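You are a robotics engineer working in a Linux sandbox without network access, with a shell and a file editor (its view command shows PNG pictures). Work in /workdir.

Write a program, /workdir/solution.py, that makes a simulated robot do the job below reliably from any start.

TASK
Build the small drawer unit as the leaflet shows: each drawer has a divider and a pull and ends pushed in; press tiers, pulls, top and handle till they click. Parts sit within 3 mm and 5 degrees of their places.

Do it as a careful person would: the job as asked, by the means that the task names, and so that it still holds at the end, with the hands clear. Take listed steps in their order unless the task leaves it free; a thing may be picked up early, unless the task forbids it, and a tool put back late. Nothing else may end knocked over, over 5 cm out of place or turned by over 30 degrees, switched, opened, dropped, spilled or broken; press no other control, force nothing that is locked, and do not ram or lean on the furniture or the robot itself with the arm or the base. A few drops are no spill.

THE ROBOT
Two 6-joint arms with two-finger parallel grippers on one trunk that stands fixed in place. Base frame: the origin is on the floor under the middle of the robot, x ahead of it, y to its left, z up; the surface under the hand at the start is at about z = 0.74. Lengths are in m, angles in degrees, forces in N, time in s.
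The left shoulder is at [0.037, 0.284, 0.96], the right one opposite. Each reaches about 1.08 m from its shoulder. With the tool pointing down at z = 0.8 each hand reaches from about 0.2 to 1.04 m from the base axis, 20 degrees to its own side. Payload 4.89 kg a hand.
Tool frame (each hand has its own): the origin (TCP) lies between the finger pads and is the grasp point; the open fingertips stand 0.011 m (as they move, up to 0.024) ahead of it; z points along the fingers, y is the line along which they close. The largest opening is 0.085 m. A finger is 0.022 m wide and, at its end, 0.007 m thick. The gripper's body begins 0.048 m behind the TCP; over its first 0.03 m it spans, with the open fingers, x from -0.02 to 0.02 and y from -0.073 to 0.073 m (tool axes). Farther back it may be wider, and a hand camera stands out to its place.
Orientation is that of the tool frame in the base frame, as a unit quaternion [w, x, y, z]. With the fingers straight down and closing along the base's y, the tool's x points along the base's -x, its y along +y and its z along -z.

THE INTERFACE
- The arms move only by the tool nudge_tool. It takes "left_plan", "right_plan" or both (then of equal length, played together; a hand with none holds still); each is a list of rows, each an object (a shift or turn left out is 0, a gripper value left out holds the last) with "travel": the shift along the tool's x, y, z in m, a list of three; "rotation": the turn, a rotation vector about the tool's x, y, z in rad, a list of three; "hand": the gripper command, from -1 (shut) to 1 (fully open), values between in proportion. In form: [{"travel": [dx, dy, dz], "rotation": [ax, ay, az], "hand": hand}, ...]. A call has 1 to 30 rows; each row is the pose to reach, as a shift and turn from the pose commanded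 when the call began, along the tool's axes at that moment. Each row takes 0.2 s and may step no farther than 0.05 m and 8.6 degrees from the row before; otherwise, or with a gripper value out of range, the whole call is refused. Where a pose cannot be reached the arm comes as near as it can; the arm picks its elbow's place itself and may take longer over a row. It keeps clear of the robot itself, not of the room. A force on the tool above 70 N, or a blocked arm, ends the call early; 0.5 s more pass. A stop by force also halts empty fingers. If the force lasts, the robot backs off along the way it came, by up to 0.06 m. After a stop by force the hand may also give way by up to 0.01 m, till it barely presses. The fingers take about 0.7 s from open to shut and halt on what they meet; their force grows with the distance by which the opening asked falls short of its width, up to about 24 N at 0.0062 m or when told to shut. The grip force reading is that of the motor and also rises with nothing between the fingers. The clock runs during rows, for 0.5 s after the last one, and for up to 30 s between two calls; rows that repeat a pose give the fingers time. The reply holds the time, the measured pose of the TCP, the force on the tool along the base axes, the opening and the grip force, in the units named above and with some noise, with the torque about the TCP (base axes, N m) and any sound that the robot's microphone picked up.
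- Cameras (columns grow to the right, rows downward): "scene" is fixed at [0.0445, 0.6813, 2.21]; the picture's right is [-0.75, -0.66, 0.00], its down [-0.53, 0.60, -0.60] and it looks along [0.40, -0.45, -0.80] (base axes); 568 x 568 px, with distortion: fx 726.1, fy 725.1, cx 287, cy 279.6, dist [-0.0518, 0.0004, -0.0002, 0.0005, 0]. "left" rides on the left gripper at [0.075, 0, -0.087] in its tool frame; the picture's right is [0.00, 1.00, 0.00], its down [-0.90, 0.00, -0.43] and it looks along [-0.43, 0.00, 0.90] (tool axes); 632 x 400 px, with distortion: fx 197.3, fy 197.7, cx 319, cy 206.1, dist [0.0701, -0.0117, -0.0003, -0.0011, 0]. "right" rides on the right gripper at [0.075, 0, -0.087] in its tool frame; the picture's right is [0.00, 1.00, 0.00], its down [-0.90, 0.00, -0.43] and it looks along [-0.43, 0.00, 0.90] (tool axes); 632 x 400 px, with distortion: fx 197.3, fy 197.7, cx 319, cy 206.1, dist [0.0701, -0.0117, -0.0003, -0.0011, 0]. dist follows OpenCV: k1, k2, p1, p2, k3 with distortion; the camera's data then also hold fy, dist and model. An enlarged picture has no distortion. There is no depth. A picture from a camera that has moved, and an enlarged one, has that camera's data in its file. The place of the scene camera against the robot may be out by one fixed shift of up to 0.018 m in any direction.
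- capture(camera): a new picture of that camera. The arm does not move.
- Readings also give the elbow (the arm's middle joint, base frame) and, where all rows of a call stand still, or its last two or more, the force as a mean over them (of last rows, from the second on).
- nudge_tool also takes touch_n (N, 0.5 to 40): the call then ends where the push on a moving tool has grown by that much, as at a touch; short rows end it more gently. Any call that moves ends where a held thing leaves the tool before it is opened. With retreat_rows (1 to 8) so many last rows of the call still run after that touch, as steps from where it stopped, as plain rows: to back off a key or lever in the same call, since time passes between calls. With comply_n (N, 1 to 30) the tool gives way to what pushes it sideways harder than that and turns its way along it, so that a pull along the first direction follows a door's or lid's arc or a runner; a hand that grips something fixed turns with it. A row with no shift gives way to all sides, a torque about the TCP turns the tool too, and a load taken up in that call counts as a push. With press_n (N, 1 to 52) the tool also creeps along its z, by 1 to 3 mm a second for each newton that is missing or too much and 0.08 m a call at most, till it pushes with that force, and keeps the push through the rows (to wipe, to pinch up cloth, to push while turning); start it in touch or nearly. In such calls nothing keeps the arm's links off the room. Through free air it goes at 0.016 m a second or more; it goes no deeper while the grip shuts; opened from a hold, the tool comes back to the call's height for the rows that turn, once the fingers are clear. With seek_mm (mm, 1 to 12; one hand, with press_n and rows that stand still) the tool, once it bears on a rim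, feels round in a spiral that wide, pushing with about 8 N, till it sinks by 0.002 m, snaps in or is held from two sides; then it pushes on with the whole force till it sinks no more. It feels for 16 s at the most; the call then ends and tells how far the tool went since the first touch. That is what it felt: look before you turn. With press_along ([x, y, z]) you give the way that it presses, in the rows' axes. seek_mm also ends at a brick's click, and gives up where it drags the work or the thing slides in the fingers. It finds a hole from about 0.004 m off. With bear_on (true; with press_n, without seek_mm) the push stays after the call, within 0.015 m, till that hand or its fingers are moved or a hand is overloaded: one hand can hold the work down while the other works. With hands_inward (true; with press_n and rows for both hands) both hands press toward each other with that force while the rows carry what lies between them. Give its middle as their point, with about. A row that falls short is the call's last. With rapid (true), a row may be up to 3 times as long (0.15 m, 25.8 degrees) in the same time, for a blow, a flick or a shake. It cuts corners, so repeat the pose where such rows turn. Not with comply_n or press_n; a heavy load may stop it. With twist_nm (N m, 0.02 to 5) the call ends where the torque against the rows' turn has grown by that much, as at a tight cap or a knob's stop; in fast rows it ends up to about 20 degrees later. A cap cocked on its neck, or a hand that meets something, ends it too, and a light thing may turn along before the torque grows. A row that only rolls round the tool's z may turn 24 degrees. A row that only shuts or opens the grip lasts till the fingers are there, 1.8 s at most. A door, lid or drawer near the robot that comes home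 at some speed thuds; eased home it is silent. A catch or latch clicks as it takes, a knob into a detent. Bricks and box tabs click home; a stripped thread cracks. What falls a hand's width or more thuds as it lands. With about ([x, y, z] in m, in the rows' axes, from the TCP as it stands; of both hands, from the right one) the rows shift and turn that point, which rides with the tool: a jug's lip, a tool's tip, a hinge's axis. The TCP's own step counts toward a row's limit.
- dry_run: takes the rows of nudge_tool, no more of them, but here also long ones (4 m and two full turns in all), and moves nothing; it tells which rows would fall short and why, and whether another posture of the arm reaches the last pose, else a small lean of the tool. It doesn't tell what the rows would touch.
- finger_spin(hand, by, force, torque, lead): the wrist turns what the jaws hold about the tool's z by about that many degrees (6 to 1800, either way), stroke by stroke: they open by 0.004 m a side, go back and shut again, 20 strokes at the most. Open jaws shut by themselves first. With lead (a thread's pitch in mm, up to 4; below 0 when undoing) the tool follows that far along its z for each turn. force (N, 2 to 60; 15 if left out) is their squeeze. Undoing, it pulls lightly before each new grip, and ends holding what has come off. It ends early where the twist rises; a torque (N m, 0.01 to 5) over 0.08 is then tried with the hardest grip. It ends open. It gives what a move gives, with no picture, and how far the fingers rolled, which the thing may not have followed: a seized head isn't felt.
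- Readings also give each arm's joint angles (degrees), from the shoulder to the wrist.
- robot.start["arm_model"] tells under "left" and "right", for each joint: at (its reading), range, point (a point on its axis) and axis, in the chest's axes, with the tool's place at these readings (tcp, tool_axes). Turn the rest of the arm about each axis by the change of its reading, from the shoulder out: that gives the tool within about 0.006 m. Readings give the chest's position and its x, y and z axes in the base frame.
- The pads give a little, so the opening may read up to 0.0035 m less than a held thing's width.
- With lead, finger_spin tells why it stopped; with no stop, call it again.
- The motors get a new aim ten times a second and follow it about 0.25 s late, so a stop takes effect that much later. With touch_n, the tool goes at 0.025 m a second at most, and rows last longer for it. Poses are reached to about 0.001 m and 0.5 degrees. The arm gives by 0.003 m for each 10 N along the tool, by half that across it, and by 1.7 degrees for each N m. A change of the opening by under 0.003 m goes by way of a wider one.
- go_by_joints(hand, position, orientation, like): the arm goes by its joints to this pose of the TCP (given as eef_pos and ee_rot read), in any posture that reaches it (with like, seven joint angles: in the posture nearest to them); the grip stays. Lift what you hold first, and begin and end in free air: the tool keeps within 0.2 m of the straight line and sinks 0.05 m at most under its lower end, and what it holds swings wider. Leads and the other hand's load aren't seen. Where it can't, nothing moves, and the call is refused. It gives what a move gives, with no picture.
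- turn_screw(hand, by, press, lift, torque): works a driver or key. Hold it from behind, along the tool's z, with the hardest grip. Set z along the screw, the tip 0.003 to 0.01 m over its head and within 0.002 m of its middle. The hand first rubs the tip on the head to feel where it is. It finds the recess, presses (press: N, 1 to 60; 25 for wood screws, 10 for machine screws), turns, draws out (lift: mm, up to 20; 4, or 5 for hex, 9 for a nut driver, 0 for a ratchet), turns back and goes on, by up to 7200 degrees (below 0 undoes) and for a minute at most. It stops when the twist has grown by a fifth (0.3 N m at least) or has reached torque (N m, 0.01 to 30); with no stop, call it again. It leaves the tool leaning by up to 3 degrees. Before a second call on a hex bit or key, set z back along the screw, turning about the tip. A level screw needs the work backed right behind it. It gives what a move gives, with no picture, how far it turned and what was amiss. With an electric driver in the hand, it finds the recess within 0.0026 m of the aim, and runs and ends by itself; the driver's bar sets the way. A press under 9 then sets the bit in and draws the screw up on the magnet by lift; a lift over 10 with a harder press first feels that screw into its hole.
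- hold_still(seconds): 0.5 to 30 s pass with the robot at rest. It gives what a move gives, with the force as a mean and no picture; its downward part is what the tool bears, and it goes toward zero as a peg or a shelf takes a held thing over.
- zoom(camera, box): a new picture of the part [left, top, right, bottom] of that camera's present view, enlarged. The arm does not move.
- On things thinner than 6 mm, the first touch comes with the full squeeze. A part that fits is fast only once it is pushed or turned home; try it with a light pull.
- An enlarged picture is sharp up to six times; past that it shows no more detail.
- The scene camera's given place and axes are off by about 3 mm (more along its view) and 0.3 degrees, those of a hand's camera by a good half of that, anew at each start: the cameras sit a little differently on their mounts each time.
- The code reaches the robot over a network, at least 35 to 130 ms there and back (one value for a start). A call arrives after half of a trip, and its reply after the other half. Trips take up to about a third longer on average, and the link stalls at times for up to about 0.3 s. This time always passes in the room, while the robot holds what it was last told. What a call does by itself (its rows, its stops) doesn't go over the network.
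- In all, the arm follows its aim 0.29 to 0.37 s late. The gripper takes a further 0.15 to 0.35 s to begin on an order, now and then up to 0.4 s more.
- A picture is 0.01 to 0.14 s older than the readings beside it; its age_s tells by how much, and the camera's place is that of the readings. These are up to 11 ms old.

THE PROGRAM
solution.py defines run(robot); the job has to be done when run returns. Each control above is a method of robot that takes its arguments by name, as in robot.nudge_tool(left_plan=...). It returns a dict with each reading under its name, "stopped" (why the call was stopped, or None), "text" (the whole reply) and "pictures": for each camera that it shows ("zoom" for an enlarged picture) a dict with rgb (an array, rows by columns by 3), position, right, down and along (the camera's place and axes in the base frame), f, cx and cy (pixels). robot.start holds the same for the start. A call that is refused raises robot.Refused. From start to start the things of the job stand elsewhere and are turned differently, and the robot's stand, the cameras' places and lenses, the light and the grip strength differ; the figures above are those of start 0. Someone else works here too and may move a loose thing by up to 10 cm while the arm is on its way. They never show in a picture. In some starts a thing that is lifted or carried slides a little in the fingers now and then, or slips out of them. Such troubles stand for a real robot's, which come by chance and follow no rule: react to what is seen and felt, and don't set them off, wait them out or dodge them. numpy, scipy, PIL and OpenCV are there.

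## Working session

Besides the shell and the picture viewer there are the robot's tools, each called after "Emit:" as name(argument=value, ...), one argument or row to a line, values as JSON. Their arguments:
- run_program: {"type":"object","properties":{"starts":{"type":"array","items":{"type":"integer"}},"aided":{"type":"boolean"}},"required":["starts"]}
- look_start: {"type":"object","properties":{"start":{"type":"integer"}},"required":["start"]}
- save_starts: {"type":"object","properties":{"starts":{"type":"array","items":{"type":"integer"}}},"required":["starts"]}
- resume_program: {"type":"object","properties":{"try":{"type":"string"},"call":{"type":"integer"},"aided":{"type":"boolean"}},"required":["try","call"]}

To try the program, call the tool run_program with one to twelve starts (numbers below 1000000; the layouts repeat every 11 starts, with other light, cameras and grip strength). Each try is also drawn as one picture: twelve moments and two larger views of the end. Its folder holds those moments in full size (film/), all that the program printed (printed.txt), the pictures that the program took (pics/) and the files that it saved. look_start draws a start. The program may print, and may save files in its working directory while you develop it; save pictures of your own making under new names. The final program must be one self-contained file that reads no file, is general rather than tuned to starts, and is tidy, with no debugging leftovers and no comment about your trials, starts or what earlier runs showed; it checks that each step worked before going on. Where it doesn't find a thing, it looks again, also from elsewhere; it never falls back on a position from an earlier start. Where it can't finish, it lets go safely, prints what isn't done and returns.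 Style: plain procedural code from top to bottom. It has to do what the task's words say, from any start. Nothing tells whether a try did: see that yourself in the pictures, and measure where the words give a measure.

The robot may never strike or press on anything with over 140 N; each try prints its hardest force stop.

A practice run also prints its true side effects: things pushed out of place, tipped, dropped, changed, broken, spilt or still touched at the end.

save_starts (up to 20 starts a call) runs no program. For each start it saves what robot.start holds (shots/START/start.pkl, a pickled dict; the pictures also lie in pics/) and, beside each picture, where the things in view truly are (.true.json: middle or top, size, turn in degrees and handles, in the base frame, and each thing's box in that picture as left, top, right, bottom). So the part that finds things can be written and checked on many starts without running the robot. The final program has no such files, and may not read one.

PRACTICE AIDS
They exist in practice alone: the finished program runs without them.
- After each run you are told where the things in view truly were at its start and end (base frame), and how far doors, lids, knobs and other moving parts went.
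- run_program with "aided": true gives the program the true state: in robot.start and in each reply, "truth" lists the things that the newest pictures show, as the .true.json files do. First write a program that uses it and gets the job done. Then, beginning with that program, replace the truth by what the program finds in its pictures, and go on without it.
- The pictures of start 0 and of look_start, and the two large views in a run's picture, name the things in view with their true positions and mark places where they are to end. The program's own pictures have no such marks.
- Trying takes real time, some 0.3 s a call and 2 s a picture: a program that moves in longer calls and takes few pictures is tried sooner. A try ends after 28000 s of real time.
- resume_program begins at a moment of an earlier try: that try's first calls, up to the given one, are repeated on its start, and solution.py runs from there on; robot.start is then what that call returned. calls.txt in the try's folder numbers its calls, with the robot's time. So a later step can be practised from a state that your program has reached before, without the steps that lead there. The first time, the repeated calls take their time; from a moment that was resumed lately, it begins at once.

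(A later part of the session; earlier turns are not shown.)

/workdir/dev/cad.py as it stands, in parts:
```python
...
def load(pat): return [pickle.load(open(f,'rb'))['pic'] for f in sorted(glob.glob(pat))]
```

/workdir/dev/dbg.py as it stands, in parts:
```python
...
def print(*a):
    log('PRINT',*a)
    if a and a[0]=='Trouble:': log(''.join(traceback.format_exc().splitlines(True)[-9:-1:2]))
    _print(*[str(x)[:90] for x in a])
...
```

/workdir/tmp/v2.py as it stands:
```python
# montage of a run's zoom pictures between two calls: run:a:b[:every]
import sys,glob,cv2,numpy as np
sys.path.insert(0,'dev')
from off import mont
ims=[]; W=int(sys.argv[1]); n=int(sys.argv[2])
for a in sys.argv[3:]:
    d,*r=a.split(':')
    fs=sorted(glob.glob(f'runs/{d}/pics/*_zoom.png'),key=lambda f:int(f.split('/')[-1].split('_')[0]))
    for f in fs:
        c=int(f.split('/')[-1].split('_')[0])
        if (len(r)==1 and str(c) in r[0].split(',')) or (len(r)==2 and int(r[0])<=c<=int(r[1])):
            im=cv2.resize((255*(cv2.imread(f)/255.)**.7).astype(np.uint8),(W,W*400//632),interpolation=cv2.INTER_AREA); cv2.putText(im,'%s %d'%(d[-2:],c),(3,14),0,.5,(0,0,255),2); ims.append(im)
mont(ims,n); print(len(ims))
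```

```bash
cd /workdir && sed -n '645,665p' runs/032_start46/log.txt | cut -c1-200; echo ...; sed -n '690,716p' runs/032_start46/log.txt | cut -c1-200; echo ...; sed -n '770,875p' runs/032_start46/log.txt | cut -c1-230
```

```text
>> recognise ([985.0, 65.0, 743.0], [([989.0, 61.0, 748.0], -100.0, 0)])
<< likely_spots [[985.0, 65.0, 743.0], [1045.0, 155.0, 848.0], [885.0, 25.0, 757.0], [1045.0, -130.0, 813.0]]
  fit100 top tray ['l', 'l', 'r', 'l'] e0.80 c0.95 [607, 694, 728, 647] [0.0, -0.0, 0.0, -0.0, -0.0, 0.0]
<< fit_freely ([0.8, 0.95, 1641.9], [988.4, 61.3, 747.8], [0.0, 0.0, 1.0], 'gap', -0.4, True)
<< fit_freely  likeness 1.69
<< recognise ([988.4, 61.3, 747.8], 'up', [0.0, 0.0, 1.0], None)
<< hunt ([988.4, 61.3, 747.8], 'up', [0.0, 0.0, 1.0], 'yaw', -100, 'TRUE', [([989.0, 61.0, 748.0], -100.0, 0)])
== state 403 top tray real 1119
>> advance top tray
>> pick_up ('top tray', 'left', 'tilt', 20, 'w', 3.0, [-48.0, -30.0, 31.0], 2.2)
#404 t839.8 l[7] [965.7, 113.5, 833.6] F[0.0, -0.4, 0.4] o14.3   
  fit101 top tray ['l'] e0.84 c0.90 [660] [0.4, 0.1, 0.1, 0.0, 0.0, -0.12]
#406 t843.7 l[14] [967.6, 112.2, 770.5] F[0.3, 0.0, -0.1] o14.3 {'touch_n': 5}  
#407 t845.2 l[1] [967.6, 112.2, 770.5] F[0.2, 0.1, 0.1] o2.7   
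#408 t847.7 l[9] [967.9, 112.9, 836.7] F[0.3, 0.1, -0.2] o0.1   
#409 t848.7 r[15] [914.3, -54.5, 893.3] F[-0.9, -0.2, 0.7] o34.6  STOP:stopped in row 2 (left hand): the held thing left the tool; the commanded pose is now the measured one 
PRINT Trouble: the right hand could not give way
    ~~~~~~^^^^^^^^^^^^^^^^^^
    return _ins(part,base,seat)
    travel(hand, shifted(base["pose"] @ entry @ gate, 0.022 * UP) @ inverse(part["grip"]))
  File "solution.py", line 1024, in travel
...
<< likely_spots [[985.0, 65.0, 743.0], [1045.0, 155.0, 848.0], [885.0, 25.0, 750.0], [1045.0, -130.0, 813.0]]
  fit102 top tray ['l', 'l', 'r', 'l'] e0.79 c0.95 [633, 689, 684, 635] [0.0, -0.0, 0.0, -0.0, -0.0, 0.0]
<< fit_freely ([0.79, 0.95, 1607.96], [987.4, 61.3, 748.0], [0.0, 0.0, 1.0], 'gap', -0.3, True)
<< fit_freely  likeness 1.72
<< recognise ([987.4, 61.3, 748.0], 'up', [0.0, 0.0, 1.0], None)
<< hunt ([987.4, 61.3, 748.0], 'up', [0.0, 0.0, 1.0], 'yaw', -100, 'TRUE', [([987.0, 61.0, 748.0], -100.0, 0)])
== state 432 top tray real 1189
>> advance top tray
>> pick_up ('top tray', 'left', 'tilt', 20, 'w', 3.0, [-48.0, -30.0, 31.0], 3.0)
#433 t890.9 l[7] [965.3, 112.4, 833.4] F[-0.1, 0.4, -1.1] o13.9   
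  fit103 top tray ['l'] e0.85 c0.91 [658] [0.3, -0.4, 0.1, 0.0, 0.0, -0.06]
#435 t894.5 l[14] [965.5, 112.9, 770.8] F[0.7, -0.3, 1.1] o13.9 {'touch_n': 5}  
#436 t895.9 l[1] [965.5, 112.9, 770.8] F[-0.3, 0.1, 0.1] o2.9   
#437 t898.3 l[9] [965.6, 113.2, 836.5] F[-1.2, 0.0, -1.2] o2.9   
#438 t902.1 r[15] [600.2, -400.3, 1059.9] F[-0.1, -0.7, -0.5] o34.6   
#439 t905.0 l[11] [764.7, 6.1, 935.6] F[0.4, 0.0, -0.5] o2.9   
#440 t908.0 r[11] [728.7, -158.6, 1032.7] F[0.4, 0.1, 0.6] o34.6   
  fit104 top tray ['l', 'r'] e0.71 c0.68 [361, 591] [-0.0, 0.1, 0.5, -0.38, 0.35, 0.16]
<< refit_in_hand [-0.1, 0.0, 0.5, -0.38, 0.35, 0.16]
  fit105 grey tier+purple tier+yellow tier ['l', 'r'] e0.77 c0.80 [280, 938] [-0.3, 0.2, -0.2, 0.0, 0.0, -0.04]
#443 t910.6 l[7] [764.9, 7.1, 914.0] F[-0.4, 0.7, -1.2] o2.9 {'touch_n': 6}  
<< guide [-0.4, 0.2, -0.1, 0.27, 0.09, 0.11]
#444 t912.7 l[6] [764.7, 7.1, 903.5] F[0.6, -0.1, 0.2] o2.9 {'touch_n': 3} STOP:stopped in row 6 (left hand): the force on the tool changed by as much as was asked; the commanded pose now li heard: sn
<< guide [-0.3, -0.1, 2.4, 0.04, -0.02, 0.09]
#445 t914.4 l[1] [764.7, 7.1, 903.5] F[0.0, 0.2, -0.1] o13.9   
#446 t915.9 l[4] [764.6, 7.0, 926.2] F[-0.1, -0.4, 0.2] o13.9   
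  fit106 grey tier+purple tier+yellow tier ['l', 'r'] e0.82 c0.79 [303, 910] [-0.3, -0.1, 0.3, 0.0, 0.0, 0.07]
...
  fit110 handle ['l'] e0.77 c0.75 [223] [0.2, -0.1, -0.0, 0.0, 0.0, 0.16]
#482 t986.3 l[13] [899.0, 150.8, 775.7] F[-0.1, -0.7, -0.1] o82.2 {'touch_n': 5}  
#483 t988.3 l[1] [899.1, 150.8, 776.1] F[0.1, 0.1, 0.3] o73.0   
#484 t990.6 l[8] [898.1, 150.4, 841.6] F[-0.1, 0.2, -0.1] o73.0   
#485 t993.9 l[13] [794.8, -40.2, 948.5] F[-0.4, 0.7, 0.5] o73.0   
#486 t997.8 l[15] [600.3, 400.2, 1060.1] F[-0.2, -0.1, -0.3] o73.0   
#487 t1000.4 r[10] [709.4, -189.0, 1087.7] F[0.6, 0.1, -0.2] o35.0   
  fit111 handle ['l', 'r'] e0.77 c1.00 [220] [-0.2, 0.0, -0.0, 0.16, -1.26, 0.17]
<< refit_in_hand [0.1, 0.1, -0.0, 0.16, -1.26, 0.17]
  fit112 grey tier+purple tier+yellow tier+top tray ['l', 'r'] e0.81 c0.87 [1402] [-0.6, 0.1, 0.1, 0.0, 0.0, 0.13]
#490 t1007.5 l[30] [646.6, 293.8, 1032.6] F[-0.4, 0.1, 0.5] o73.0 {'touch_n': 6}  
#491 t1014.2 l[30] [693.5, 186.7, 1005.7] F[-0.3, 0.2, 0.7] o73.0 {'touch_n': 6}  
#492 t1021.0 l[30] [741.2, 80.9, 978.9] F[-0.2, -0.1, 0.0] o73.0 {'touch_n': 6}  
#493 t1027.7 l[30] [788.5, -25.7, 951.5] F[-0.1, -0.1, -0.3] o73.0 {'touch_n': 6}  
#494 t1030.3 l[10] [793.7, -40.1, 925.1] F[-0.3, 0.0, 0.2] o73.0 {'touch_n': 6}  
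<< guide [0.1, 0.1, -0.5, 0.38, -0.15, 0.02]
#495 t1032.0 l[7] [793.9, -40.5, 920.0] F[0.0, -0.4, -0.1] o73.0 {'touch_n': 3} STOP:stopped in row 5 (left hand): the force on the tool changed by as much as was asked; the commanded pose now li 
<< guide [0.5, 0.3, 10.4, 0.38, -0.15, -0.1]
#496 t1034.6 l[7] [794.0, -40.3, 913.0] F[-0.2, 0.8, 0.2] o73.0 {'touch_n': 9} STOP:stopped in row 7 (left hand): the force on the tool changed by as much as was asked; the commanded pose now li heard: snap, pop
<< guide [0.3, 0.5, 3.4, 0.61, -0.15, -0.1]
#497 t1035.9 l[1] [794.1, -40.3, 913.1] F[-0.2, -0.1, 0.1] o82.8   
#498 t1037.8 l[6] [793.4, -40.2, 955.0] F[-0.8, -0.1, 0.2] o82.8   
  fit113 grey tier+purple tier+yellow tier+top tray ['l', 'r'] e0.74 c0.81 [408, 1236] [-0.5, 0.4, 0.5, 0.0, 0.0, -0.06]
  fit114 handle ['l', 'r'] e0.71 c1.00 [217, 180] [-0.2, -0.5, 1.6, 0.39, -0.62, 0.21]
<< inspect ('handle', [0.4, -0.0, 1.6, 0.62, 0.39, 0.21])
>> press handle
#501 t1041.9 l[15] [599.7, 400.4, 1060.4] F[0.2, 0.4, -0.3] o82.8   
#502 t1044.2 r[8] [795.5, -39.6, 1001.8] F[0.3, -0.5, 0.2] o0.0   
#503 t1047.0 r[5] [795.4, -39.6, 950.7] F[0.1, 0.2, -1.2] o0.0 {'touch_n': 5}  
#504 t1049.1 r[7] [794.8, -40.0, 941.4] F[-1.3, -0.4, 4.0] o0.0   
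#505 t1050.4 r[3] [794.8, -40.0, 941.4] F[-0.4, -0.7, 8.8] o0.0   
#506 t1051.9 r[4] [794.8, -40.0, 941.4] F[-3.6, -0.8, 16.4] o0.0   
#507 t1053.4 r[4] [794.8, -40.0, 941.3] F[-3.5, -1.8, 25.4] o0.0   
#508 t1056.7 r[13] [794.9, -40.0, 1002.4] F[0.0, -0.4, -1.1] o0.0   
  fit115 grey tier+purple tier+yellow tier+top tray ['r', 'l'] e0.56 c0.81 [376, 1023] [1.6, 0.1, 0.4, 0.0, 0.0, -0.13]
  fit116 handle ['r', 'l'] e0.75 c1.00 [181, 202] [0.2, 0.3, 1.9, -0.2, 0.33, 0.05]
<< inspect ('handle', [-0.3, 0.0, 1.9, -0.33, -0.2, 0.05])
PRINT Trouble: the handle does not sit right
    advance(*steps[0])
  File "solution.py", line 2270, in g
  File "solution.py", line 2115, in advance
  File "solution.py", line 1992, in join

== state 510 recover real 1401
>> take_stock None
#511 t1058.5 l[3] [599.8, 400.2, 1060.6] F[0.1, 0.2, 0.5] o82.8   
#512 t1062.2 r[15] [599.7, -399.9, 1060.6] F[-0.3, 0.5, 1.0] o0.0   
>> survey 
#513 t1064.9 l[10] [775.2, 358.6, 1019.2] F[-0.1, 0.2, 0.0] o82.8 r[10] [774.2, -160.1, 1019.7] F[0.5, 0.4, 0.5] o0.0   
#516 t1067.0 l[6] [894.3, 360.4, 1019.1] F[0.2, -0.3, 0.3] o82.8 r[6] [896.5, -159.2, 1018.8] F[0.6, -0.1, 0.1] o0.0   
#519 t1069.7 l[9] [893.7, 99.7, 1020.2] F[-0.1, -0.2, 0.0] o82.8 r[9] [894.3, -419.7, 1019.4] F[0.3, -0.4, -0.2] o0.0   
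#522 t1071.6 l[5] [775.1, 100.4, 1020.9] F[-1.2, -0.0, 0.0] o82.8 r[5] [775.4, -419.6, 1019.4] F[-1.2, 0.0, -0.3] o0.0   
  best grey tier 1 q0.51
  best rack 1 q0.80
  best handle 1 q0.70
<< survey [('grey tier', [796.0, -40.0, 740.0, -90]), ('rack', [978.0, 246.0, 740.0, 97])]
== state 524 handle real 1426
>> advance handle
>> pick_up ('handle', 'right', 'tilt', 0, 'w', 71.4, [0.0, 0.0, 35.0], 0.6)
#525 t1076.8 l[11] [598.2, 398.9, 1059.4] F[0.2, -0.1, 1.0] o82.8   
#526 t1079.9 r[12] [795.5, -39.8, 955.1] F[-0.1, -0.7, 0.5] o82.4   
  fit117 grey tier+purple tier+yellow tier+top tray ['r'] e0.68 c0.85 [451] [-0.1, 0.2, 0.2, 0.0, 0.0, 0.13]
  fit118 handle ['r'] e0.67 c1.00 [171] [-0.3, -0.1, -0.4, 0.0, 0.0, -0.15]
#528 t1082.8 r[10] [795.5, -40.0, 913.0] F[-0.6, 0.0, -0.1] o82.4 {'touch_n': 5}  
#529 t1085.0 r[1] [795.6, -40.0, 914.3] F[-0.1, -0.0, 1.5] o72.7   
#530 t1087.1 r[7] [796.3, -39.7, 958.0] F[-0.1, -0.6, -5.8] o72.7   
#531 t1088.4 r[3] [796.6, -39.7, 947.1] F[-0.6, 0.5, -5.5] o72.7   
#532 t1091.4 l[11] [711.3, 110.3, 1088.3] F[-0.2, -0.7, 0.4] o82.8   
  fit119 handle ['r', 'l'] e0.58 c0.99 [188, 130] [0.9, 0.2, 0.5, 0.22, -2.9, 0.27]
<< refit_in_hand [1.6, 0.3, 0.5, 0.22, -2.9, 0.27]
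  fit120 grey tier+purple tier+yellow tier+top tray ['r', 'l'] e0.26 c0.55 [93, 454] [-0.2, 0.7, 0.2, 0.0, 0.0, -0.19]
  fit121 grey tier+purple tier+yellow tier+top tray ['r', 'l'] e0.19 c0.63 [45, 332] [7.4, 0.2, 0.2, 0.0, 0.0, 5.95]
PRINT Trouble: the top tray is not where it was
    return join(part, base, plan)
    insert(part, base, seat)
  File "solution.py", line 2327, in insert
  File "solution.py", line 1836, in insert

== state 534 recover real 1454
>> take_stock None
#535 t1093.0 r[1] [796.5, -39.6, 947.1] F[0.1, -0.1, -4.8] o72.7   
>> lay_down right
#536 t1098.2 r[10] [796.9, -210.8, 861.7] F[-1.3, -2.5, 26.7] o72.3   
#537 t1099.3 r[22] [796.5, -211.2, 861.2] F[-0.1, -0.7, -2.9] o72.3 {'touch_n': 3} STOP:stopped in row 2 (right hand): the force on the tool changed by as much as was asked; the commanded pose now l 
#538 t1101.1 r[5] [796.4, -212.3, 876.6] F[0.1, -1.1, -4.2] o72.3   
#539 t1102.4 r[1] [796.4, -212.2, 876.7] F[0.2, 0.1, -1.6] o82.3   
#540 t1104.3 r[6] [796.6, -211.8, 919.0] F[-0.2, -0.6, 0.5] o82.3   
#541 t1107.2 l[11] [601.4, 400.4, 1058.6] F[-0.2, -0.5, 0.0] o82.8   
#542 t1109.9 r[10] [599.1, -400.0, 1060.0] F[-1.3, 0.2, -0.5] o82.3   
>> survey 
#543 t1112.6 l[10] [776.0, 359.0, 1020.3] F[0.1, 0.1, -0.5] o82.8 r[10] [773.7, -158.2, 1018.4] F[0.4, 0.6, 0.1] o82.3   
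#546 t1114.7 l[6] [895.2, 360.7, 1019.4] F[0.4, -0.1, -0.1] o82.8 r[6] [895.4, -160.0, 1019.6] F[0.5, 0.2, 0.2] o82.3   
#549 t1117.4 l[9] [895.2, 99.8, 1019.6] F[-0.3, -0.4, 0.2] o82.8 r[9] [895.2, -419.9, 1021.2] F[0.2, -0.6, -0.3] o82.3   
#552 t1119.4 l[6] [774.4, 100.6, 1020.3] F[-1.0, -0.2, -0.2] o82.8 r[6] [775.6, -420.4, 1019.4] F[-0.3, 0.2, -0.2] o82.3   
  best grey tier 1 q0.03
  best rack 1 q0.80
  best grey tier 8 q0.03
#555 t1125.5 l[7] [720.0, 50.3, 1009.9] F[-0.0, 0.2, 0.4] o82.8 r[7] [719.8, -519.2, 1010.8] F[0.1, -0.1, 0.1] o82.3   
#558 t1127.9 l[8] [879.5, 200.6, 1008.4] F[0.7, 0.4, 0.2] o82.8 r[8] [880.3, -521.3, 1009.7] F[-0.0, 0.2, 0.0] o82.3   
#561 t1131.0 l[11] [860.2, 240.4, 1010.0] F[-0.4, 0.2, 0.3] o82.8 r[11] [859.8, -290.1, 1009.6] F[-0.0, 0.1, 0.1] o82.3   
#564 t1135.7 l[19] [719.8, 240.0, 1010.5] F[-0.2, -0.0, -0.1] o82.8 r[19] [720.1, -290.1, 1010.2] F[0.4, -0.2, 0.1] o82.3   
  best grey tier 4 q0.02
<< survey [('grey tier', [796.0, -40.0, 740.0, -90]), ('rack', [869.0, 234.0, 740.0, -84]), ('handle', None)]
== state 566 hunt handle real 1523
>> hunt handle
<< likely_spots [[810.0, -15.0, 764.0], [740.0, -85.0, 778.0], [855.0, -85.0, 778.0], [740.0, 5.0, 771.0]]
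```

```bash
cd /workdir && awk 'NR>875' runs/032_start46/log.txt | grep -v "^  \|== state\|<< fit_freely  like\|<< recognise None\|likely_spots" | cut -c1-150 | grep -n "pop\|F\[[^]]*\([2-9]\.[0-9]\|[0-9][0-9]\.[0-9]\)\|survey\|STOP" | cut -c1-260
```

```text
33:>> survey 
42:<< survey [('grey tier', [796.0, -40.0, 740.0, -90]), ('rack', [869.0, 234.0, 740.0, -83]), ('handle', None)]
76:>> survey 
85:<< survey [('grey tier', [796.0, -40.0, 740.0, -90]), ('rack', [869.0, 234.0, 740.0, -83]), ('handle', None)]
94:#693 t1399.5 r[12] [812.3, -194.1, 873.5] F[4.8, 1.5, 30.5] o79.8   heard: pop
```

```bash
cd /workdir && grep -n "heard" runs/032_start46/log.txt | sed 's/STOP.*heard/heard/' | cut -c1-150; grep -n "advance" runs/032_start46/log.txt | tr '\n' ' '; echo; grep -n "pop" runs/*/log.txt | sed 's/STOP.*heard/heard/' | cut -c1-190; cat runs/*/log.txt | grep -o "heard:.*" | sort | uniq -c
```

```text
102:#62 t137.5 r[10] [720.0, -40.6, 795.1] F[-0.4, 0.4, 1.1] o23.8 {'touch_n': 3} heard: snap
280:#164 t336.6 l[7] [792.6, -40.9, 811.0] F[-1.1, 1.2, 4.3] o0.1   heard: snap
329:#196 t404.7 r[10] [722.4, -43.0, 831.9] F[0.4, 0.7, 0.5] o24.5 {'touch_n': 3} heard: snap
433:#261 t548.6 l[6] [798.0, 6.5, 871.0] F[-0.2, -1.2, -1.7] o2.9 {'touch_n': 3} heard: snap
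504:#307 t644.9 r[10] [723.9, -47.9, 877.8] F[-0.2, 0.2, 1.5] o24.1 {'touch_n': 3} heard: snap
712:#444 t912.7 l[6] [764.7, 7.1, 903.5] F[0.6, -0.1, 0.2] o2.9 {'touch_n': 3} heard: snap
788:#496 t1034.6 l[7] [794.0, -40.3, 913.0] F[-0.2, 0.8, 0.2] o73.0 {'touch_n': 9} heard: snap, pop
1029:#693 t1399.5 r[12] [812.3, -194.1, 873.5] F[4.8, 1.5, 30.5] o79.8   heard: pop
40:>> advance grey tier 59:>> advance drawer 87:>> advance pull 111:>> advance divider 170:>> advance divider 229:>> advance divider 253:>> advance purple tier 286:>> advance drawer 314:>> advance pull 338:>> advance divider 388:>> advance divider 417:>> advance yellow tier 441:>> advance drawer 460:>> advance drawer 489:>> advance pull 513:>> advance divider 586:>> advance divider 610:>> advance top tray 653:>> advance top tray 697:>> advance top tray 720:>> advance handle 767:>> advance handle 808:    advance(*steps[0]) 810:  File "solution.py", line 2115, in advance 827:>> advance handle 920:>> advance handle 923:    advance(*steps[0]) 925:  File "solution.py", line 2102, in advance 990:>> advance handle 993:    advance(*steps[0]) 995:  File "solution.py", line 2102, in advance 1061:>> advance handle 1064:    advance(*steps[0]) 1066:  File "solution.py", line 2102, in advance 
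runs/020_start11/log.txt:348:#223 t522.9 r[2] [668.6, -22.2, 887.4] F[0.0, -0.2, 7.9] o24.1 {'press_n': 8, 'seek_mm': 4, 'press_along': [0.3428537117466926, -0.01654824570181937, 0.939243039
runs/020_start11/log.txt:473:#297 t681.3 l[2] [722.6, 38.1, 900.0] F[-0.9, 0.2, 6.0] o2.9 {'press_n': 8, 'seek_mm': 4, 'press_along': [-0.001993978066241272, 0.0020059779342427243, 0.9999960
runs/021_start20/log.txt:457:#295 t729.6 r[2] [799.8, -41.1, 901.2] F[-0.2, 0.0, 7.0] o3.0 {'press_n': 8, 'seek_mm': 4}  heard: pop
runs/028_start10/log.txt:1108:#694 t1892.7 r[1] [712.2, -52.2, 912.6] F[0.2, -0.2, 3.9] o0.2  heard: pop
runs/028_start4/log.txt:757:#439 t1136.8 r[1] [675.5, -36.7, 874.9] F[-0.0, 0.2, -0.0] o35.1   heard: pop
runs/032_start46/log.txt:788:#496 t1034.6 l[7] [794.0, -40.3, 913.0] F[-0.2, 0.8, 0.2] o73.0 {'touch_n': 9} heard: snap, pop
runs/032_start46/log.txt:1029:#693 t1399.5 r[12] [812.3, -194.1, 873.5] F[4.8, 1.5, 30.5] o79.8   heard: pop
      5 heard: pop
      1 heard: pop, snap
    472 heard: snap
      1 heard: snap, pop
     31 heard: thud
```

```bash
cd /workdir && python tmp/v2.py 632 3 032_start46:489,500,510,533,534,527; sed -n '745,765p' runs/028_start4/log.txt | sed 's/STOP.*heard/STOP heard/' | cut -c1-170; sed -n '1100,1115p' runs/028_start10/log.txt | sed 's/STOP.*heard/STOP heard/' | cut -c1-170; sed -n '268,285p' runs/032_start46/log.txt | cut -c1-150
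```

```text
3
  fit103 grey tier+purple tier+yellow tier ['r', 'l'] e0.66 c0.71 [117, 1011] [0.8, -0.0, -0.4, 0.0, 0.0, 0.14]
  fit104 drawer 2 ['r', 'l'] e0.60 c0.83 [273, 262] [-0.3, 0.2, 0.4, 0.0, 0.0, 0.03]
#434 t1128.8 r[7] [677.1, -36.7, 896.7] F[0.4, 1.1, -0.1] o24.1 {'touch_n': 6}  
<< guide [0.0, 1.3, -0.7, 0.05, 0.06, 0.19]
#435 t1130.2 r[10] [677.5, -37.7, 892.9] F[-0.5, 1.2, 1.2] o24.1 {'touch_n': 3} STOP:stopped in row 4 (right hand): the force on the tool changed by as much as was asked;
<< guide [1.1, 1.7, 20.5, -0.03, -0.03, 0.19]
#436 t1131.5 r[3] [678.4, -38.6, 899.1] F[-0.3, 0.5, 0.0] o24.1   
<< guide [0.9, 0.9, -0.3, 0.08, 0.08, -0.0]
#437 t1132.6 r[2] [676.6, -37.7, 897.2] F[-0.2, 0.5, -1.4] o24.1 {'touch_n': 6}  
<< guide [1.0, 0.8, -0.2, 0.05, 0.06, 0.19]
#438 t1135.5 r[10] [675.5, -36.6, 875.0] F[0.4, -0.3, 0.1] o24.1 {'touch_n': 3} STOP heard: snap
<< guide [0.1, -0.3, 2.6, -0.03, -0.19, 0.19]
#439 t1136.8 r[1] [675.5, -36.7, 874.9] F[-0.0, 0.2, -0.0] o35.1   heard: pop
#440 t1138.3 r[4] [675.4, -37.1, 901.5] F[0.2, 0.1, -0.6] o35.1   
  fit105 grey tier+purple tier+yellow tier ['r', 'l'] e0.67 c0.73 [172, 1005] [-0.3, 0.0, -0.4, 0.0, 0.0, -0.14]
  fit106 drawer 2 ['r', 'l'] e0.56 c0.79 [198, 183] [-0.1, -0.3, 0.1, 0.0, 0.0, -0.17]
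  fit107 pull 2 ['r', 'l'] e0.75 c0.82 [453, 255] [0.0, -0.1, 0.9, -0.73, -2.35, 0.04]
<< inspect ('pull 2', [0.2, 0.4, 0.9, 2.36, -0.68, 0.04])
>> press pull 2
#443 t1140.9 r[4] [682.0, -35.9, 951.0] F[-0.5, -0.2, -0.3] o0.0   
#444 t1143.6 r[5] [681.0, -35.8, 898.6] F[0.0, -0.2, -0.6] o0.0 {'touch_n': 5}  
>> hand_over ('handle', 'right', [739.5, 127.4, 895.1, 14.37, 56.32, 148.05], [-0.0, 22.3, 36.0, -0.0, 127.28, -127.28], [0.0, 0.0, 34.6, 127.28, -127.28, -0.0])
>> pick_up ('handle', 'right', 'tilt', 19, 'w', 9.3, [-0.0, 22.0, 36.0], 0.0)
#690 t1884.4 l[11] [601.1, 400.2, 1059.7] F[-0.9, -0.3, -0.2] o0.0   
#691 t1888.2 r[15] [720.9, -52.7, 932.3] F[0.0, -0.7, -0.5] o20.3   
  fit135 grey tier+purple tier+yellow tier+top tray ['r'] e0.71 c0.77 [368] [0.3, 0.8, 0.7, 0.0, 0.0, 0.18]
  fit136 handle ['r'] e0.50 c1.00 [98] [0.5, -1.3, 0.0, 0.0, 0.0, 0.03]
  fit137 handle ['r'] e0.50 c0.93 [107] [0.1, 6.4, 0.1, 0.0, 0.0, -0.07]
#693 t1891.1 r[7] [711.7, -52.2, 907.3] F[0.3, -0.5, 0.3] o20.3 {'touch_n': 5}  
#694 t1892.7 r[1] [712.2, -52.2, 912.6] F[0.2, -0.2, 3.9] o0.2  STOP heard: pop
#695 t1894.1 r[1] [712.5, -52.1, 913.0] F[-0.4, 0.1, 3.6] o20.3   
PRINT Trouble: the fingers did not close on the handle
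    ~~~~~~~^^^^^^^^^^^^
    r=f(*a,**k)
    close_on(hand, part, grasp)
  File "solution.py", line 1551, in close_on

<< guide [0.2, -0.3, -0.4, 0.14, 0.27, 0.01]
#156 t323.8 l[6] [798.6, 5.6, 828.2] F[0.1, 0.5, 0.2] o2.9 {'touch_n': 3} STOP:stopped in row 6 (left hand): the force on the tool changed by as much 
<< guide [0.2, 0.6, 3.5, 0.14, 0.05, 0.14]
#157 t325.1 l[1] [798.6, 5.6, 828.2] F[0.1, 0.0, 0.0] o14.1   
#158 t327.0 l[6] [798.2, 5.3, 871.7] F[-0.2, 0.1, -0.3] o14.1   
  fit36 grey tier ['l', 'r'] e0.80 c0.85 [33, 267] [0.4, 0.5, 0.4, 0.0, 0.0, -0.12]
  fit37 purple tier ['l', 'r'] e0.73 c0.94 [478, 604] [-0.1, -0.1, 1.2, 0.14, -0.07, 0.07]
<< inspect ('purple tier', [0.0, -0.0, 1.2, 0.06, 0.14, 0.07])
>> press purple tier
#161 t330.3 r[11] [600.4, -400.9, 1060.3] F[0.7, -0.2, 0.3] o35.4   
#162 t331.8 l[4] [792.5, -42.2, 871.8] F[0.1, -0.3, 0.2] o0.1   
#163 t334.5 l[5] [792.5, -42.2, 820.9] F[-0.1, 0.0, 0.6] o0.1 {'touch_n': 5}  
#164 t336.6 l[7] [792.6, -40.9, 811.0] F[-1.1, 1.2, 4.3] o0.1   heard: snap
#165 t338.9 l[8] [792.6, -41.3, 872.4] F[0.4, -0.6, -0.2] o0.1   
  fit38 grey tier ['l', 'r'] e0.76 c0.81 [81, 334] [0.1, -0.3, -0.4, 0.0, 0.0, 0.08]
  fit39 purple tier ['l', 'r'] e0.69 c0.91 [500, 524] [-0.3, 0.1, 0.4, -0.08, 0.07, 0.01]
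<< inspect ('purple tier', [-0.0, -0.4, 0.4, -0.07, -0.08, 0.01])
== state 167 drawer real 460
```

View /workdir/tmp/a.png

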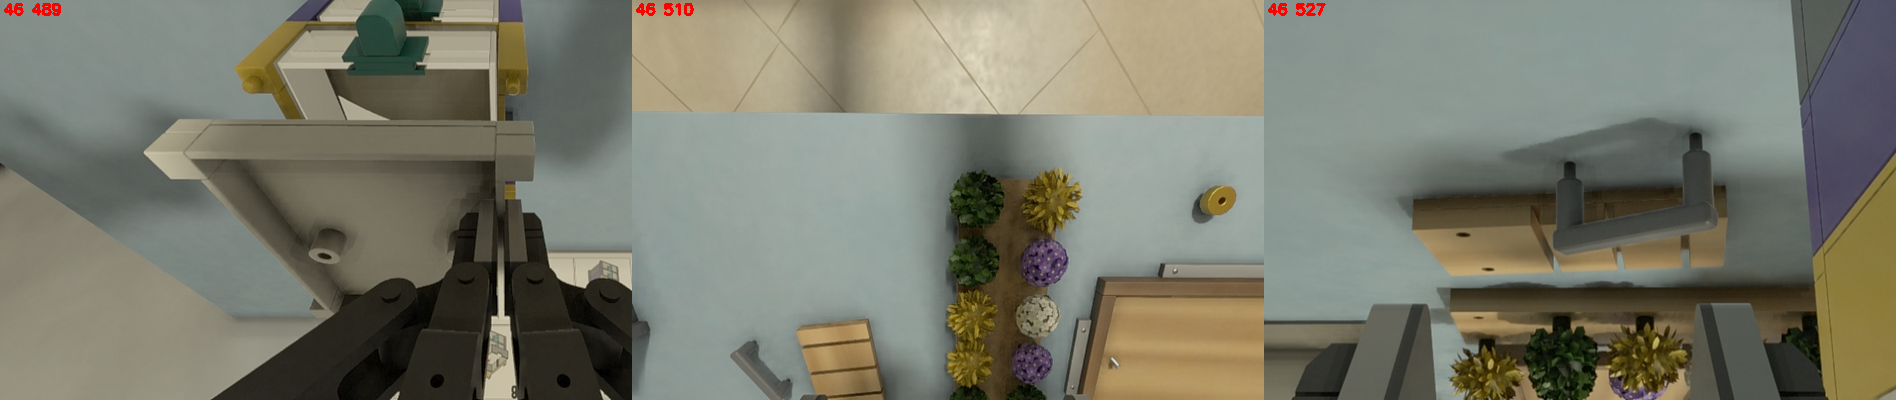

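```bash
cd /workdir && cat tmp/v2.py; grep -n "def load_run" -A14 tmp/ba.py; grep -n "def pic" -A6 tmp/ba.py; ls runs/032_start46/pics | wc -l; ls runs/032_start46/pics | head -5; ls runs/032_start46/pics | tail -3; python -c "
import pickle; print(len(pickle.load(open('runs/032_start46/meta.pkl','rb'))))"; python - <<'E'
import cv2,numpy as np
ims=[cv2.imread('/workdir/runs/032_start46/fit%03d.jpg'%k) for k in (113,115,120)]
cv2.imwrite('/workdir/tmp/a.png',np.vstack(ims))
E
```

```text
# montage of a run's zoom pictures between two calls: run:a:b[:every]
import sys,glob,cv2,numpy as np
sys.path.insert(0,'dev')
from off import mont
ims=[]; W=int(sys.argv[1]); n=int(sys.argv[2])
for a in sys.argv[3:]:
    d,*r=a.split(':')
    fs=sorted(glob.glob(f'runs/{d}/pics/*_zoom.png'),key=lambda f:int(f.split('/')[-1].split('_')[0]))
    for f in fs:
        c=int(f.split('/')[-1].split('_')[0])
        if (len(r)==1 and str(c) in r[0].split(',')) or (len(r)==2 and int(r[0])<=c<=int(r[1])):
            im=cv2.resize((255*(cv2.imread(f)/255.)**.7).astype(np.uint8),(W,W*400//632),interpolation=cv2.INTER_AREA); cv2.putText(im,'%s %d'%(d[-2:],c),(3,14),0,.5,(0,0,255),2); ims.append(im)
mont(ims,n); print(len(ims))
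4:def load_run(d):
5-    meta=pickle.load(open(d+'/meta.pkl','rb')); fs=sorted(glob.glob(d+'/pics/*_zoom.png'),key=lambda f:int(f.split('/')[-1].split('_')[0]))
6-    assert len(fs)==len(meta),(len(fs),len(meta))
7-    for m,f in zip(meta,fs): m['file']=f
8-    return meta
9-def pic(m): return dict(m,rgb=cv2.imread(m['file'])[...,::-1].copy())
10-if __name__=='__main__':
11-  d=sys.argv[1]; meta=load_run(d); states=sorted(glob.glob(d+'/state_*.pkl')); calls=[int(s[-7:-4]) for s in states]
12-  groups=[]
13-  for i in range(14,len(meta)-1):
14-    a,b=meta[i],meta[i+1]
15-    if b['call']==a['call']+1 and a['hand']!=b['hand']:
16-        k=max(j for j,c in enumerate(calls) if c<=a['call']); state(g,states[k])
17-        for p,(n,T) in zip(world['parts'],a['parts']): p['pose']=T
18-        grey=named('grey tier'); G=with_riders(grey,grey['pose'],True); P=[]
9:def pic(m): return dict(m,rgb=cv2.imread(m['file'])[...,::-1].copy())
10-if __name__=='__main__':
11-  d=sys.argv[1]; meta=load_run(d); states=sorted(glob.glob(d+'/state_*.pkl')); calls=[int(s[-7:-4]) for s in states]
12-  groups=[]
13-  for i in range(14,len(meta)-1):
14-    a,b=meta[i],meta[i+1]
15-    if b['call']==a['call']+1 and a['hand']!=b['hand']:
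596
000_left.json
000_left.png
000_right.json
000_right.png
000_scene.json
769_zoom.png
771_zoom.json
771_zoom.png
295
```

View /workdir/tmp/a.png

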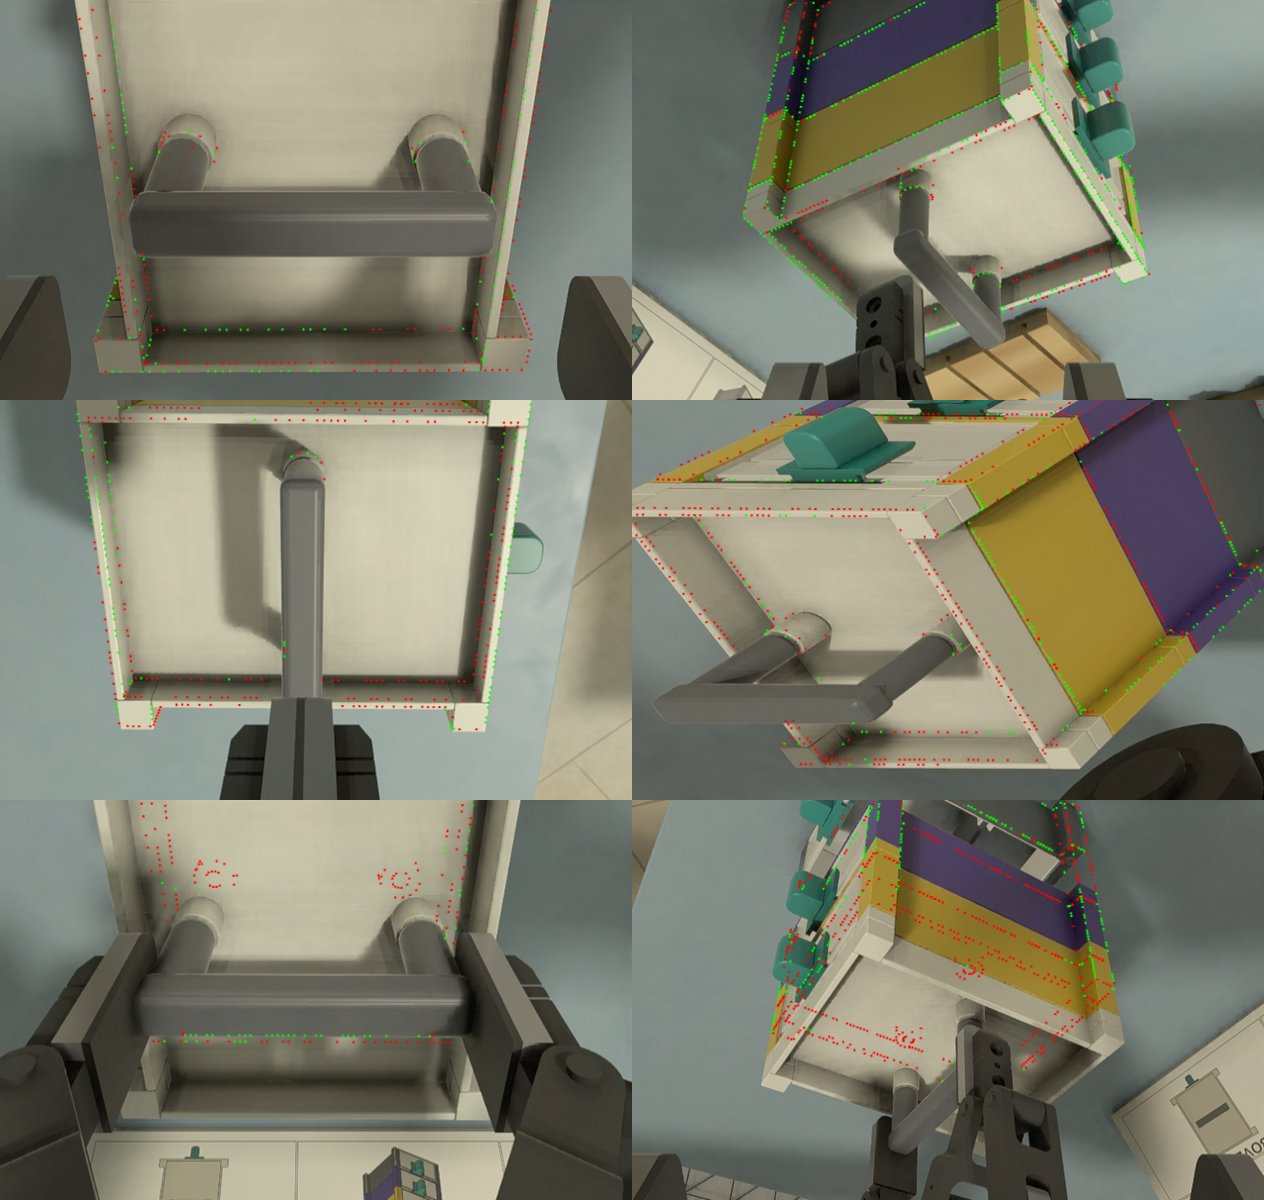

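```bash
cd /workdir && python - <<'E'
import pickle
M=pickle.load(open('runs/032_start46/meta.pkl','rb'))
for m in M:
    if m['call'] in (159,160,166,167,488,489,499,500,509,510,527,533,534):
        print(m['call'],[(t['name'][:8],t['centre'],t.get('tilt')) for t in m['truth'] if 'centre' in t and any(k in t['name'] for k in('tier','tray','handle'))])
print([t for t in M[-1]['truth']][:2])
E
sed -n '765,790p' runs/028_start4/log.txt | sed 's/STOP.*heard/STOP heard/' | cut -c1-170;  sed -n '344,360p' runs/020_start11/log.txt | sed 's/{.*}//' | cut -c1-170; sed -n '470,485p' runs/020_start11/log.txt | sed 's/{.*}//' | cut -c1-170; sed -n '452,470p' runs/021_start20/log.txt | sed 's/{.*}//' | cut -c1-170
```

```text
159 [('grey tie', [0.792, -0.042, 0.765], 0), ('purple t', [0.793, -0.042, 0.81], 0), ('yellow t', [0.778, 0.097, 0.765], 0), ('top tray', [0.989, 0.061, 0.748], 0), ('carry ha', [0.975, 0.247, 0.767], 0)]
160 [('grey tie', [0.792, -0.042, 0.765], 0), ('purple t', [0.793, -0.042, 0.81], 0), ('yellow t', [0.778, 0.097, 0.765], 0), ('top tray', [0.989, 0.061, 0.748], 0), ('carry ha', [0.975, 0.247, 0.767], 0)]
166 [('grey tie', [0.792, -0.042, 0.765], 0), ('purple t', [0.792, -0.042, 0.809], 0), ('yellow t', [0.778, 0.097, 0.765], 0), ('top tray', [0.989, 0.061, 0.748], 0), ('carry ha', [0.975, 0.247, 0.767], 0)]
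167 [('grey tie', [0.792, -0.042, 0.765], 0), ('purple t', [0.792, -0.042, 0.809], 0), ('yellow t', [0.778, 0.097, 0.765], 0), ('top tray', [0.989, 0.061, 0.748], 0), ('carry ha', [0.975, 0.247, 0.767], 0)]
488 [('grey tie', [0.795, -0.041, 0.765], 0), ('purple t', [0.795, -0.041, 0.809], 0), ('yellow t', [0.795, -0.041, 0.853], 0), ('top tray', [0.795, -0.041, 0.881], 0), ('carry ha', [0.601, 0.4, 1.044], 5)]
489 [('grey tie', [0.795, -0.041, 0.765], 0), ('purple t', [0.795, -0.041, 0.809], 0), ('yellow t', [0.795, -0.041, 0.853], 0), ('top tray', [0.795, -0.041, 0.881], 0), ('carry ha', [0.601, 0.4, 1.044], 5)]
499 [('grey tie', [0.796, -0.04, 0.765], 0), ('purple t', [0.796, -0.04, 0.809], 0), ('yellow t', [0.796, -0.04, 0.853], 0), ('top tray', [0.796, -0.04, 0.88], 0), ('carry ha', [0.796, -0.04, 0.897], 0)]
500 [('grey tie', [0.796, -0.04, 0.765], 0), ('purple t', [0.796, -0.04, 0.809], 0), ('yellow t', [0.796, -0.04, 0.853], 0), ('top tray', [0.796, -0.04, 0.88], 0), ('carry ha', [0.796, -0.04, 0.897], 0)]
509 [('grey tie', [0.796, -0.04, 0.765], 0), ('purple t', [0.796, -0.04, 0.809], 0), ('yellow t', [0.796, -0.04, 0.853], 0), ('top tray', [0.796, -0.04, 0.88], 0), ('carry ha', [0.796, -0.04, 0.897], 0)]
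510 [('grey tie', [0.796, -0.04, 0.765], 0), ('purple t', [0.796, -0.04, 0.809], 0), ('yellow t', [0.796, -0.04, 0.853], 0), ('top tray', [0.796, -0.04, 0.88], 0), ('carry ha', [0.796, -0.04, 0.897], 0)]
527 [('grey tie', [0.796, -0.04, 0.765], 0), ('purple t', [0.796, -0.04, 0.809], 0), ('yellow t', [0.796, -0.04, 0.853], 0), ('top tray', [0.796, -0.04, 0.88], 0), ('carry ha', [0.796, -0.04, 0.897], 0)]
533 [('grey tie', [0.795, -0.04, 0.765], 0), ('purple t', [0.797, -0.039, 0.842], 0), ('yellow t', [0.797, -0.04, 0.886], 0), ('top tray', [0.797, -0.04, 0.914], 0), ('carry ha', [0.797, -0.04, 0.93], 0)]
534 [('grey tie', [0.795, -0.04, 0.765], 0), ('purple t', [0.797, -0.039, 0.842], 0), ('yellow t', [0.797, -0.04, 0.886], 0), ('top tray', [0.797, -0.04, 0.913], 0), ('carry ha', [0.797, -0.04, 0.93], 0)]
[{'name': 'grey tier', 'centre': [0.795, -0.04, 0.765], 'size': [0.116, 0.13, 0.05], 'yaw': -90.0, 'tilt': 0, 'foot_top_z': [0.74, 0.79]}, {'name': 'frosted drawer', 'centre': [0.775, -0.168, 0.761], 'size': [0.09, 0.126, 0.036], 'yaw': -89.0, 'tilt': 0, 'foot_top_z': [0.743, 0.779]}]
#444 t1143.6 r[5] [681.0, -35.8, 898.6] F[0.0, -0.2, -0.6] o0.0 {'touch_n': 5}  
#445 t1145.7 r[7] [681.8, -34.6, 891.3] F[1.3, 0.1, 4.6] o0.0   heard: snap
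#446 t1148.0 r[8] [680.6, -33.3, 953.5] F[0.0, -0.8, 0.5] o0.0   
  fit108 grey tier+purple tier+yellow tier ['r', 'l'] e0.69 c0.73 [168, 1036] [-0.2, 0.1, -0.3, 0.0, 0.0, -0.04]
  fit109 drawer 2 ['r', 'l'] e0.60 c0.86 [266, 218] [-0.1, -0.1, 0.4, 0.0, 0.0, -0.13]
  fit110 pull 2 ['r', 'l'] e0.74 c0.84 [400, 303] [-0.2, -0.2, 1.1, -0.62, 0.89, 0.2]
<< inspect ('pull 2', [0.3, -0.3, 1.2, -0.88, -0.64, 0.2])
== state 448 divider real 2191
>> advance divider
>> pick_up ('divider 3', 'left', 'tilt', 5, 'w', 2.9, [-2.0, 0.0, 39.0], 1.6)
#449 t1152.4 l[10] [934.0, 219.9, 830.9] F[0.0, 0.5, 1.0] o14.1   
  fit111 rack ['l'] e0.84 c1.00 [246] [-0.3, -1.0, 0.0, 0.0, 0.0, 0.27]
  fit112 divider 3 ['l'] e0.89 c0.81 [154] [-0.4, -0.1, -0.0, 0.0, 0.0, -0.19]
#451 t1155.7 l[11] [935.2, 220.5, 784.9] F[-0.1, 0.4, 0.1] o14.1 {'touch_n': 5}  
#452 t1157.0 l[1] [935.0, 220.6, 784.7] F[0.1, 0.2, -0.1] o3.0   
#453 t1159.2 l[8] [935.4, 219.9, 842.3] F[0.6, 0.0, 0.0] o3.0   
#454 t1163.3 r[15] [602.1, -400.2, 1059.8] F[0.1, -0.5, -0.2] o0.0   
PRINT DROP divider 3 0
#455 t1165.0 l[5] [886.7, 156.2, 931.5] F[-0.7, -0.1, -0.3] o10.0   
#456 t1166.1 l[1] [886.7, 155.9, 931.8] F[0.0, -0.2, 0.2] o14.8   
#457 t1167.4 l[1] [886.7, 155.9, 931.8] F[0.1, 0.1, -0.0] o0.0   
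PRINT Trouble: the left hand was stopped on its way: the held thing left the tool
  File "solution.py", line 1786, in insert
    ~~~~~~^^^^^^^^^^^^^^^^^^^^^^^^^^^^^^^^^^^^^^^^^^^^^^^^^^^^^^^^^^^^^^^^^^^^^^^^^^^^^^^^
    try: return _tr(*a,**k)
  File "solution.py", line 1007, in travel
#221 t503.5 r[8] [668.6, -22.4, 899.7] F[-0.7, 0.2, 0.6] o24.1   
<< guide [0.7, -0.3, 0.1, -0.02, -0.15, -0.06]
#222 t505.6 r[11] [669.1, -22.2, 888.1] F[-0.4, -1.1, 1.5] o24.1  STOP:stopped in row 8 (right hand): the force on the tool changed by as much as was asked; the commanded
<< guide [0.5, 0.2, 13.5, -0.02, -0.15, -0.06]
#223 t522.9 r[2] [668.6, -22.2, 887.4] F[0.0, -0.2, 7.9] o24.1   heard: pop
SEEK clock: 522.9 | left_eef_pos: [0.7036, 0.1222, 1.0242] | left_ee_rot: [0.154, 0.69, 0.691, -0.151] | left_force: [0.1, -0.4, -0.2] | left_mean force: [0.0, -0.02, -0.
REL [2.4, -2.1, 10.8, 0.26, 0.04, 0.63]
#224 t524.6 r[5] [667.8, -22.9, 897.1] F[-0.6, 0.3, 0.3] o24.1   
<< guide [0.7, -0.8, -4.5, -0.01, -0.02, -0.08]
  fit78 pull 3 ['r', 'l'] e0.60 c0.75 [280, 198] [-0.7, 0.2, 0.8, -0.25, 1.4, -1.06]
<< refit_in_hand [-0.9, 0.6, 1.3, 1.35, 1.57, 0.55]
  fit79 grey tier+purple tier+yellow tier ['r', 'l'] e0.66 c0.92 [6, 555] [2.9, 3.0, -0.6, 0.0, 0.0, 0.18]
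  fit80 drawer 2 ['r', 'l'] e0.44 c0.76 [30, 190] [-2.3, -1.6, 0.0, 0.0, 0.0, -0.2]
  fit81 drawer 2 ['r', 'l'] e0.35 c0.94 [14, 161] [-5.3, -5.0, 0.6, 0.0, 0.0, 0.24]
#227 t527.6 r[4] [672.6, -18.8, 896.8] F[0.2, 0.1, 0.1] o24.1   
<< guide [1.2, -0.2, -3.2, 0.27, -0.06, 0.04]
#228 t528.8 r[10] [672.5, -19.0, 896.0] F[-0.1, 0.1, 1.9] o24.1  STOP:stopped in row 3 (right hand): the force on the tool changed by as much as was asked; the commanded 
<< guide [-0.2, 0.5, -0.1, 0.07, -0.02, -0.15]
#296 t676.2 l[6] [724.5, 39.8, 906.2] F[0.0, 0.8, 0.2] o2.9  STOP:stopped in row 5 (left hand): the force on the tool changed by as much as was asked; the commanded pose 
<< guide [-0.3, -0.0, 8.3, 0.07, -0.02, -0.15]
#297 t681.3 l[2] [722.6, 38.1, 900.0] F[-0.9, 0.2, 6.0] o2.9  STOP:stopped in row 2 (left hand): it sank and bears again, or is held from two sides; the commanded pose is
SEEK clock: 681.3 | left_eef_pos: [0.7226, 0.0381, 0.9] | left_ee_rot: [0.001, 0.002, 1.0, -0.001] | left_force: [-0.5, 0.5, 1.5] | left_mean force: [-0.94, 0.17, 5.98] |
REL [-0.0, -0.1, 0.2, -0.16, -0.02, -0.03]
#298 t682.2 l[1] [722.6, 38.1, 900.0] F[0.2, -0.1, 0.5] o2.9   
#299 t683.4 l[1] [722.6, 38.1, 900.0] F[-0.2, 0.2, 0.1] o13.9   
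#300 t684.9 l[4] [722.7, 38.1, 923.0] F[-0.1, -0.3, -0.1] o13.9   
  fit107 grey tier+purple tier+yellow tier ['l', 'r'] e0.84 c0.80 [101, 664] [0.2, 0.6, 0.2, 0.0, 0.0, -0.03]
  fit108 top tray ['l', 'r'] e0.81 c0.78 [488, 722] [-0.1, -0.5, 0.6, -0.09, -0.04, -0.06]
<< inspect ('top tray', [-0.5, 0.1, 0.6, -0.04, 0.09, -0.06])
== state 302 handle real 1222
>> advance handle
>> pick_up ('handle', 'left', 'tilt', 0, 'w', 10.6, [0.0, 0.0, 51.0], 0.7)
#303 t691.0 l[18] [928.8, 245.3, 830.9] F[-1.3, 0.4, -0.3] o22.0   
<< guide [0.6, 1.1, -0.5, -0.08, 0.08, 0.0]
#293 t710.3 r[3] [800.2, -39.6, 911.9] F[0.2, 0.2, -0.5] o3.0   
<< guide [0.3, 0.7, -0.8, -0.08, -0.15, -0.21]
#294 t712.1 r[6] [801.2, -40.2, 905.8] F[0.2, 0.1, -0.5] o3.0  STOP:stopped in row 6 (right hand): the force on the tool changed by as much as was asked; the commanded po
<< guide [-0.3, -0.3, 6.1, -0.08, -0.15, -0.21]
#295 t729.6 r[2] [799.8, -41.1, 901.2] F[-0.2, 0.0, 7.0] o3.0   heard: pop
#296 t731.0 r[3] [799.7, -41.4, 901.1] F[3.0, 4.0, 15.7] o3.0   
#297 t733.4 r[1] [799.6, -41.5, 901.3] F[-0.1, 0.2, 0.4] o14.0   
#298 t734.9 r[4] [798.7, -41.7, 915.3] F[0.0, 0.9, 0.3] o14.0   
PRINT Trouble: the hand could not draw back from the top tray
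  File "solution.py", line 1402, in join
    ~~~~~~^^^^^^^^^^^^^^^^^^
    let_go(hand)
  File "solution.py", line 1188, in let_go

== state 298 recover real 1357
>> recover None
#299 t738.3 r[11] [799.1, -42.7, 976.0] F[0.3, 0.2, -0.2] o14.0   
#300 t741.3 l[11] [599.9, 397.8, 1059.9] F[0.1, 0.1, 0.4] o13.9   
```

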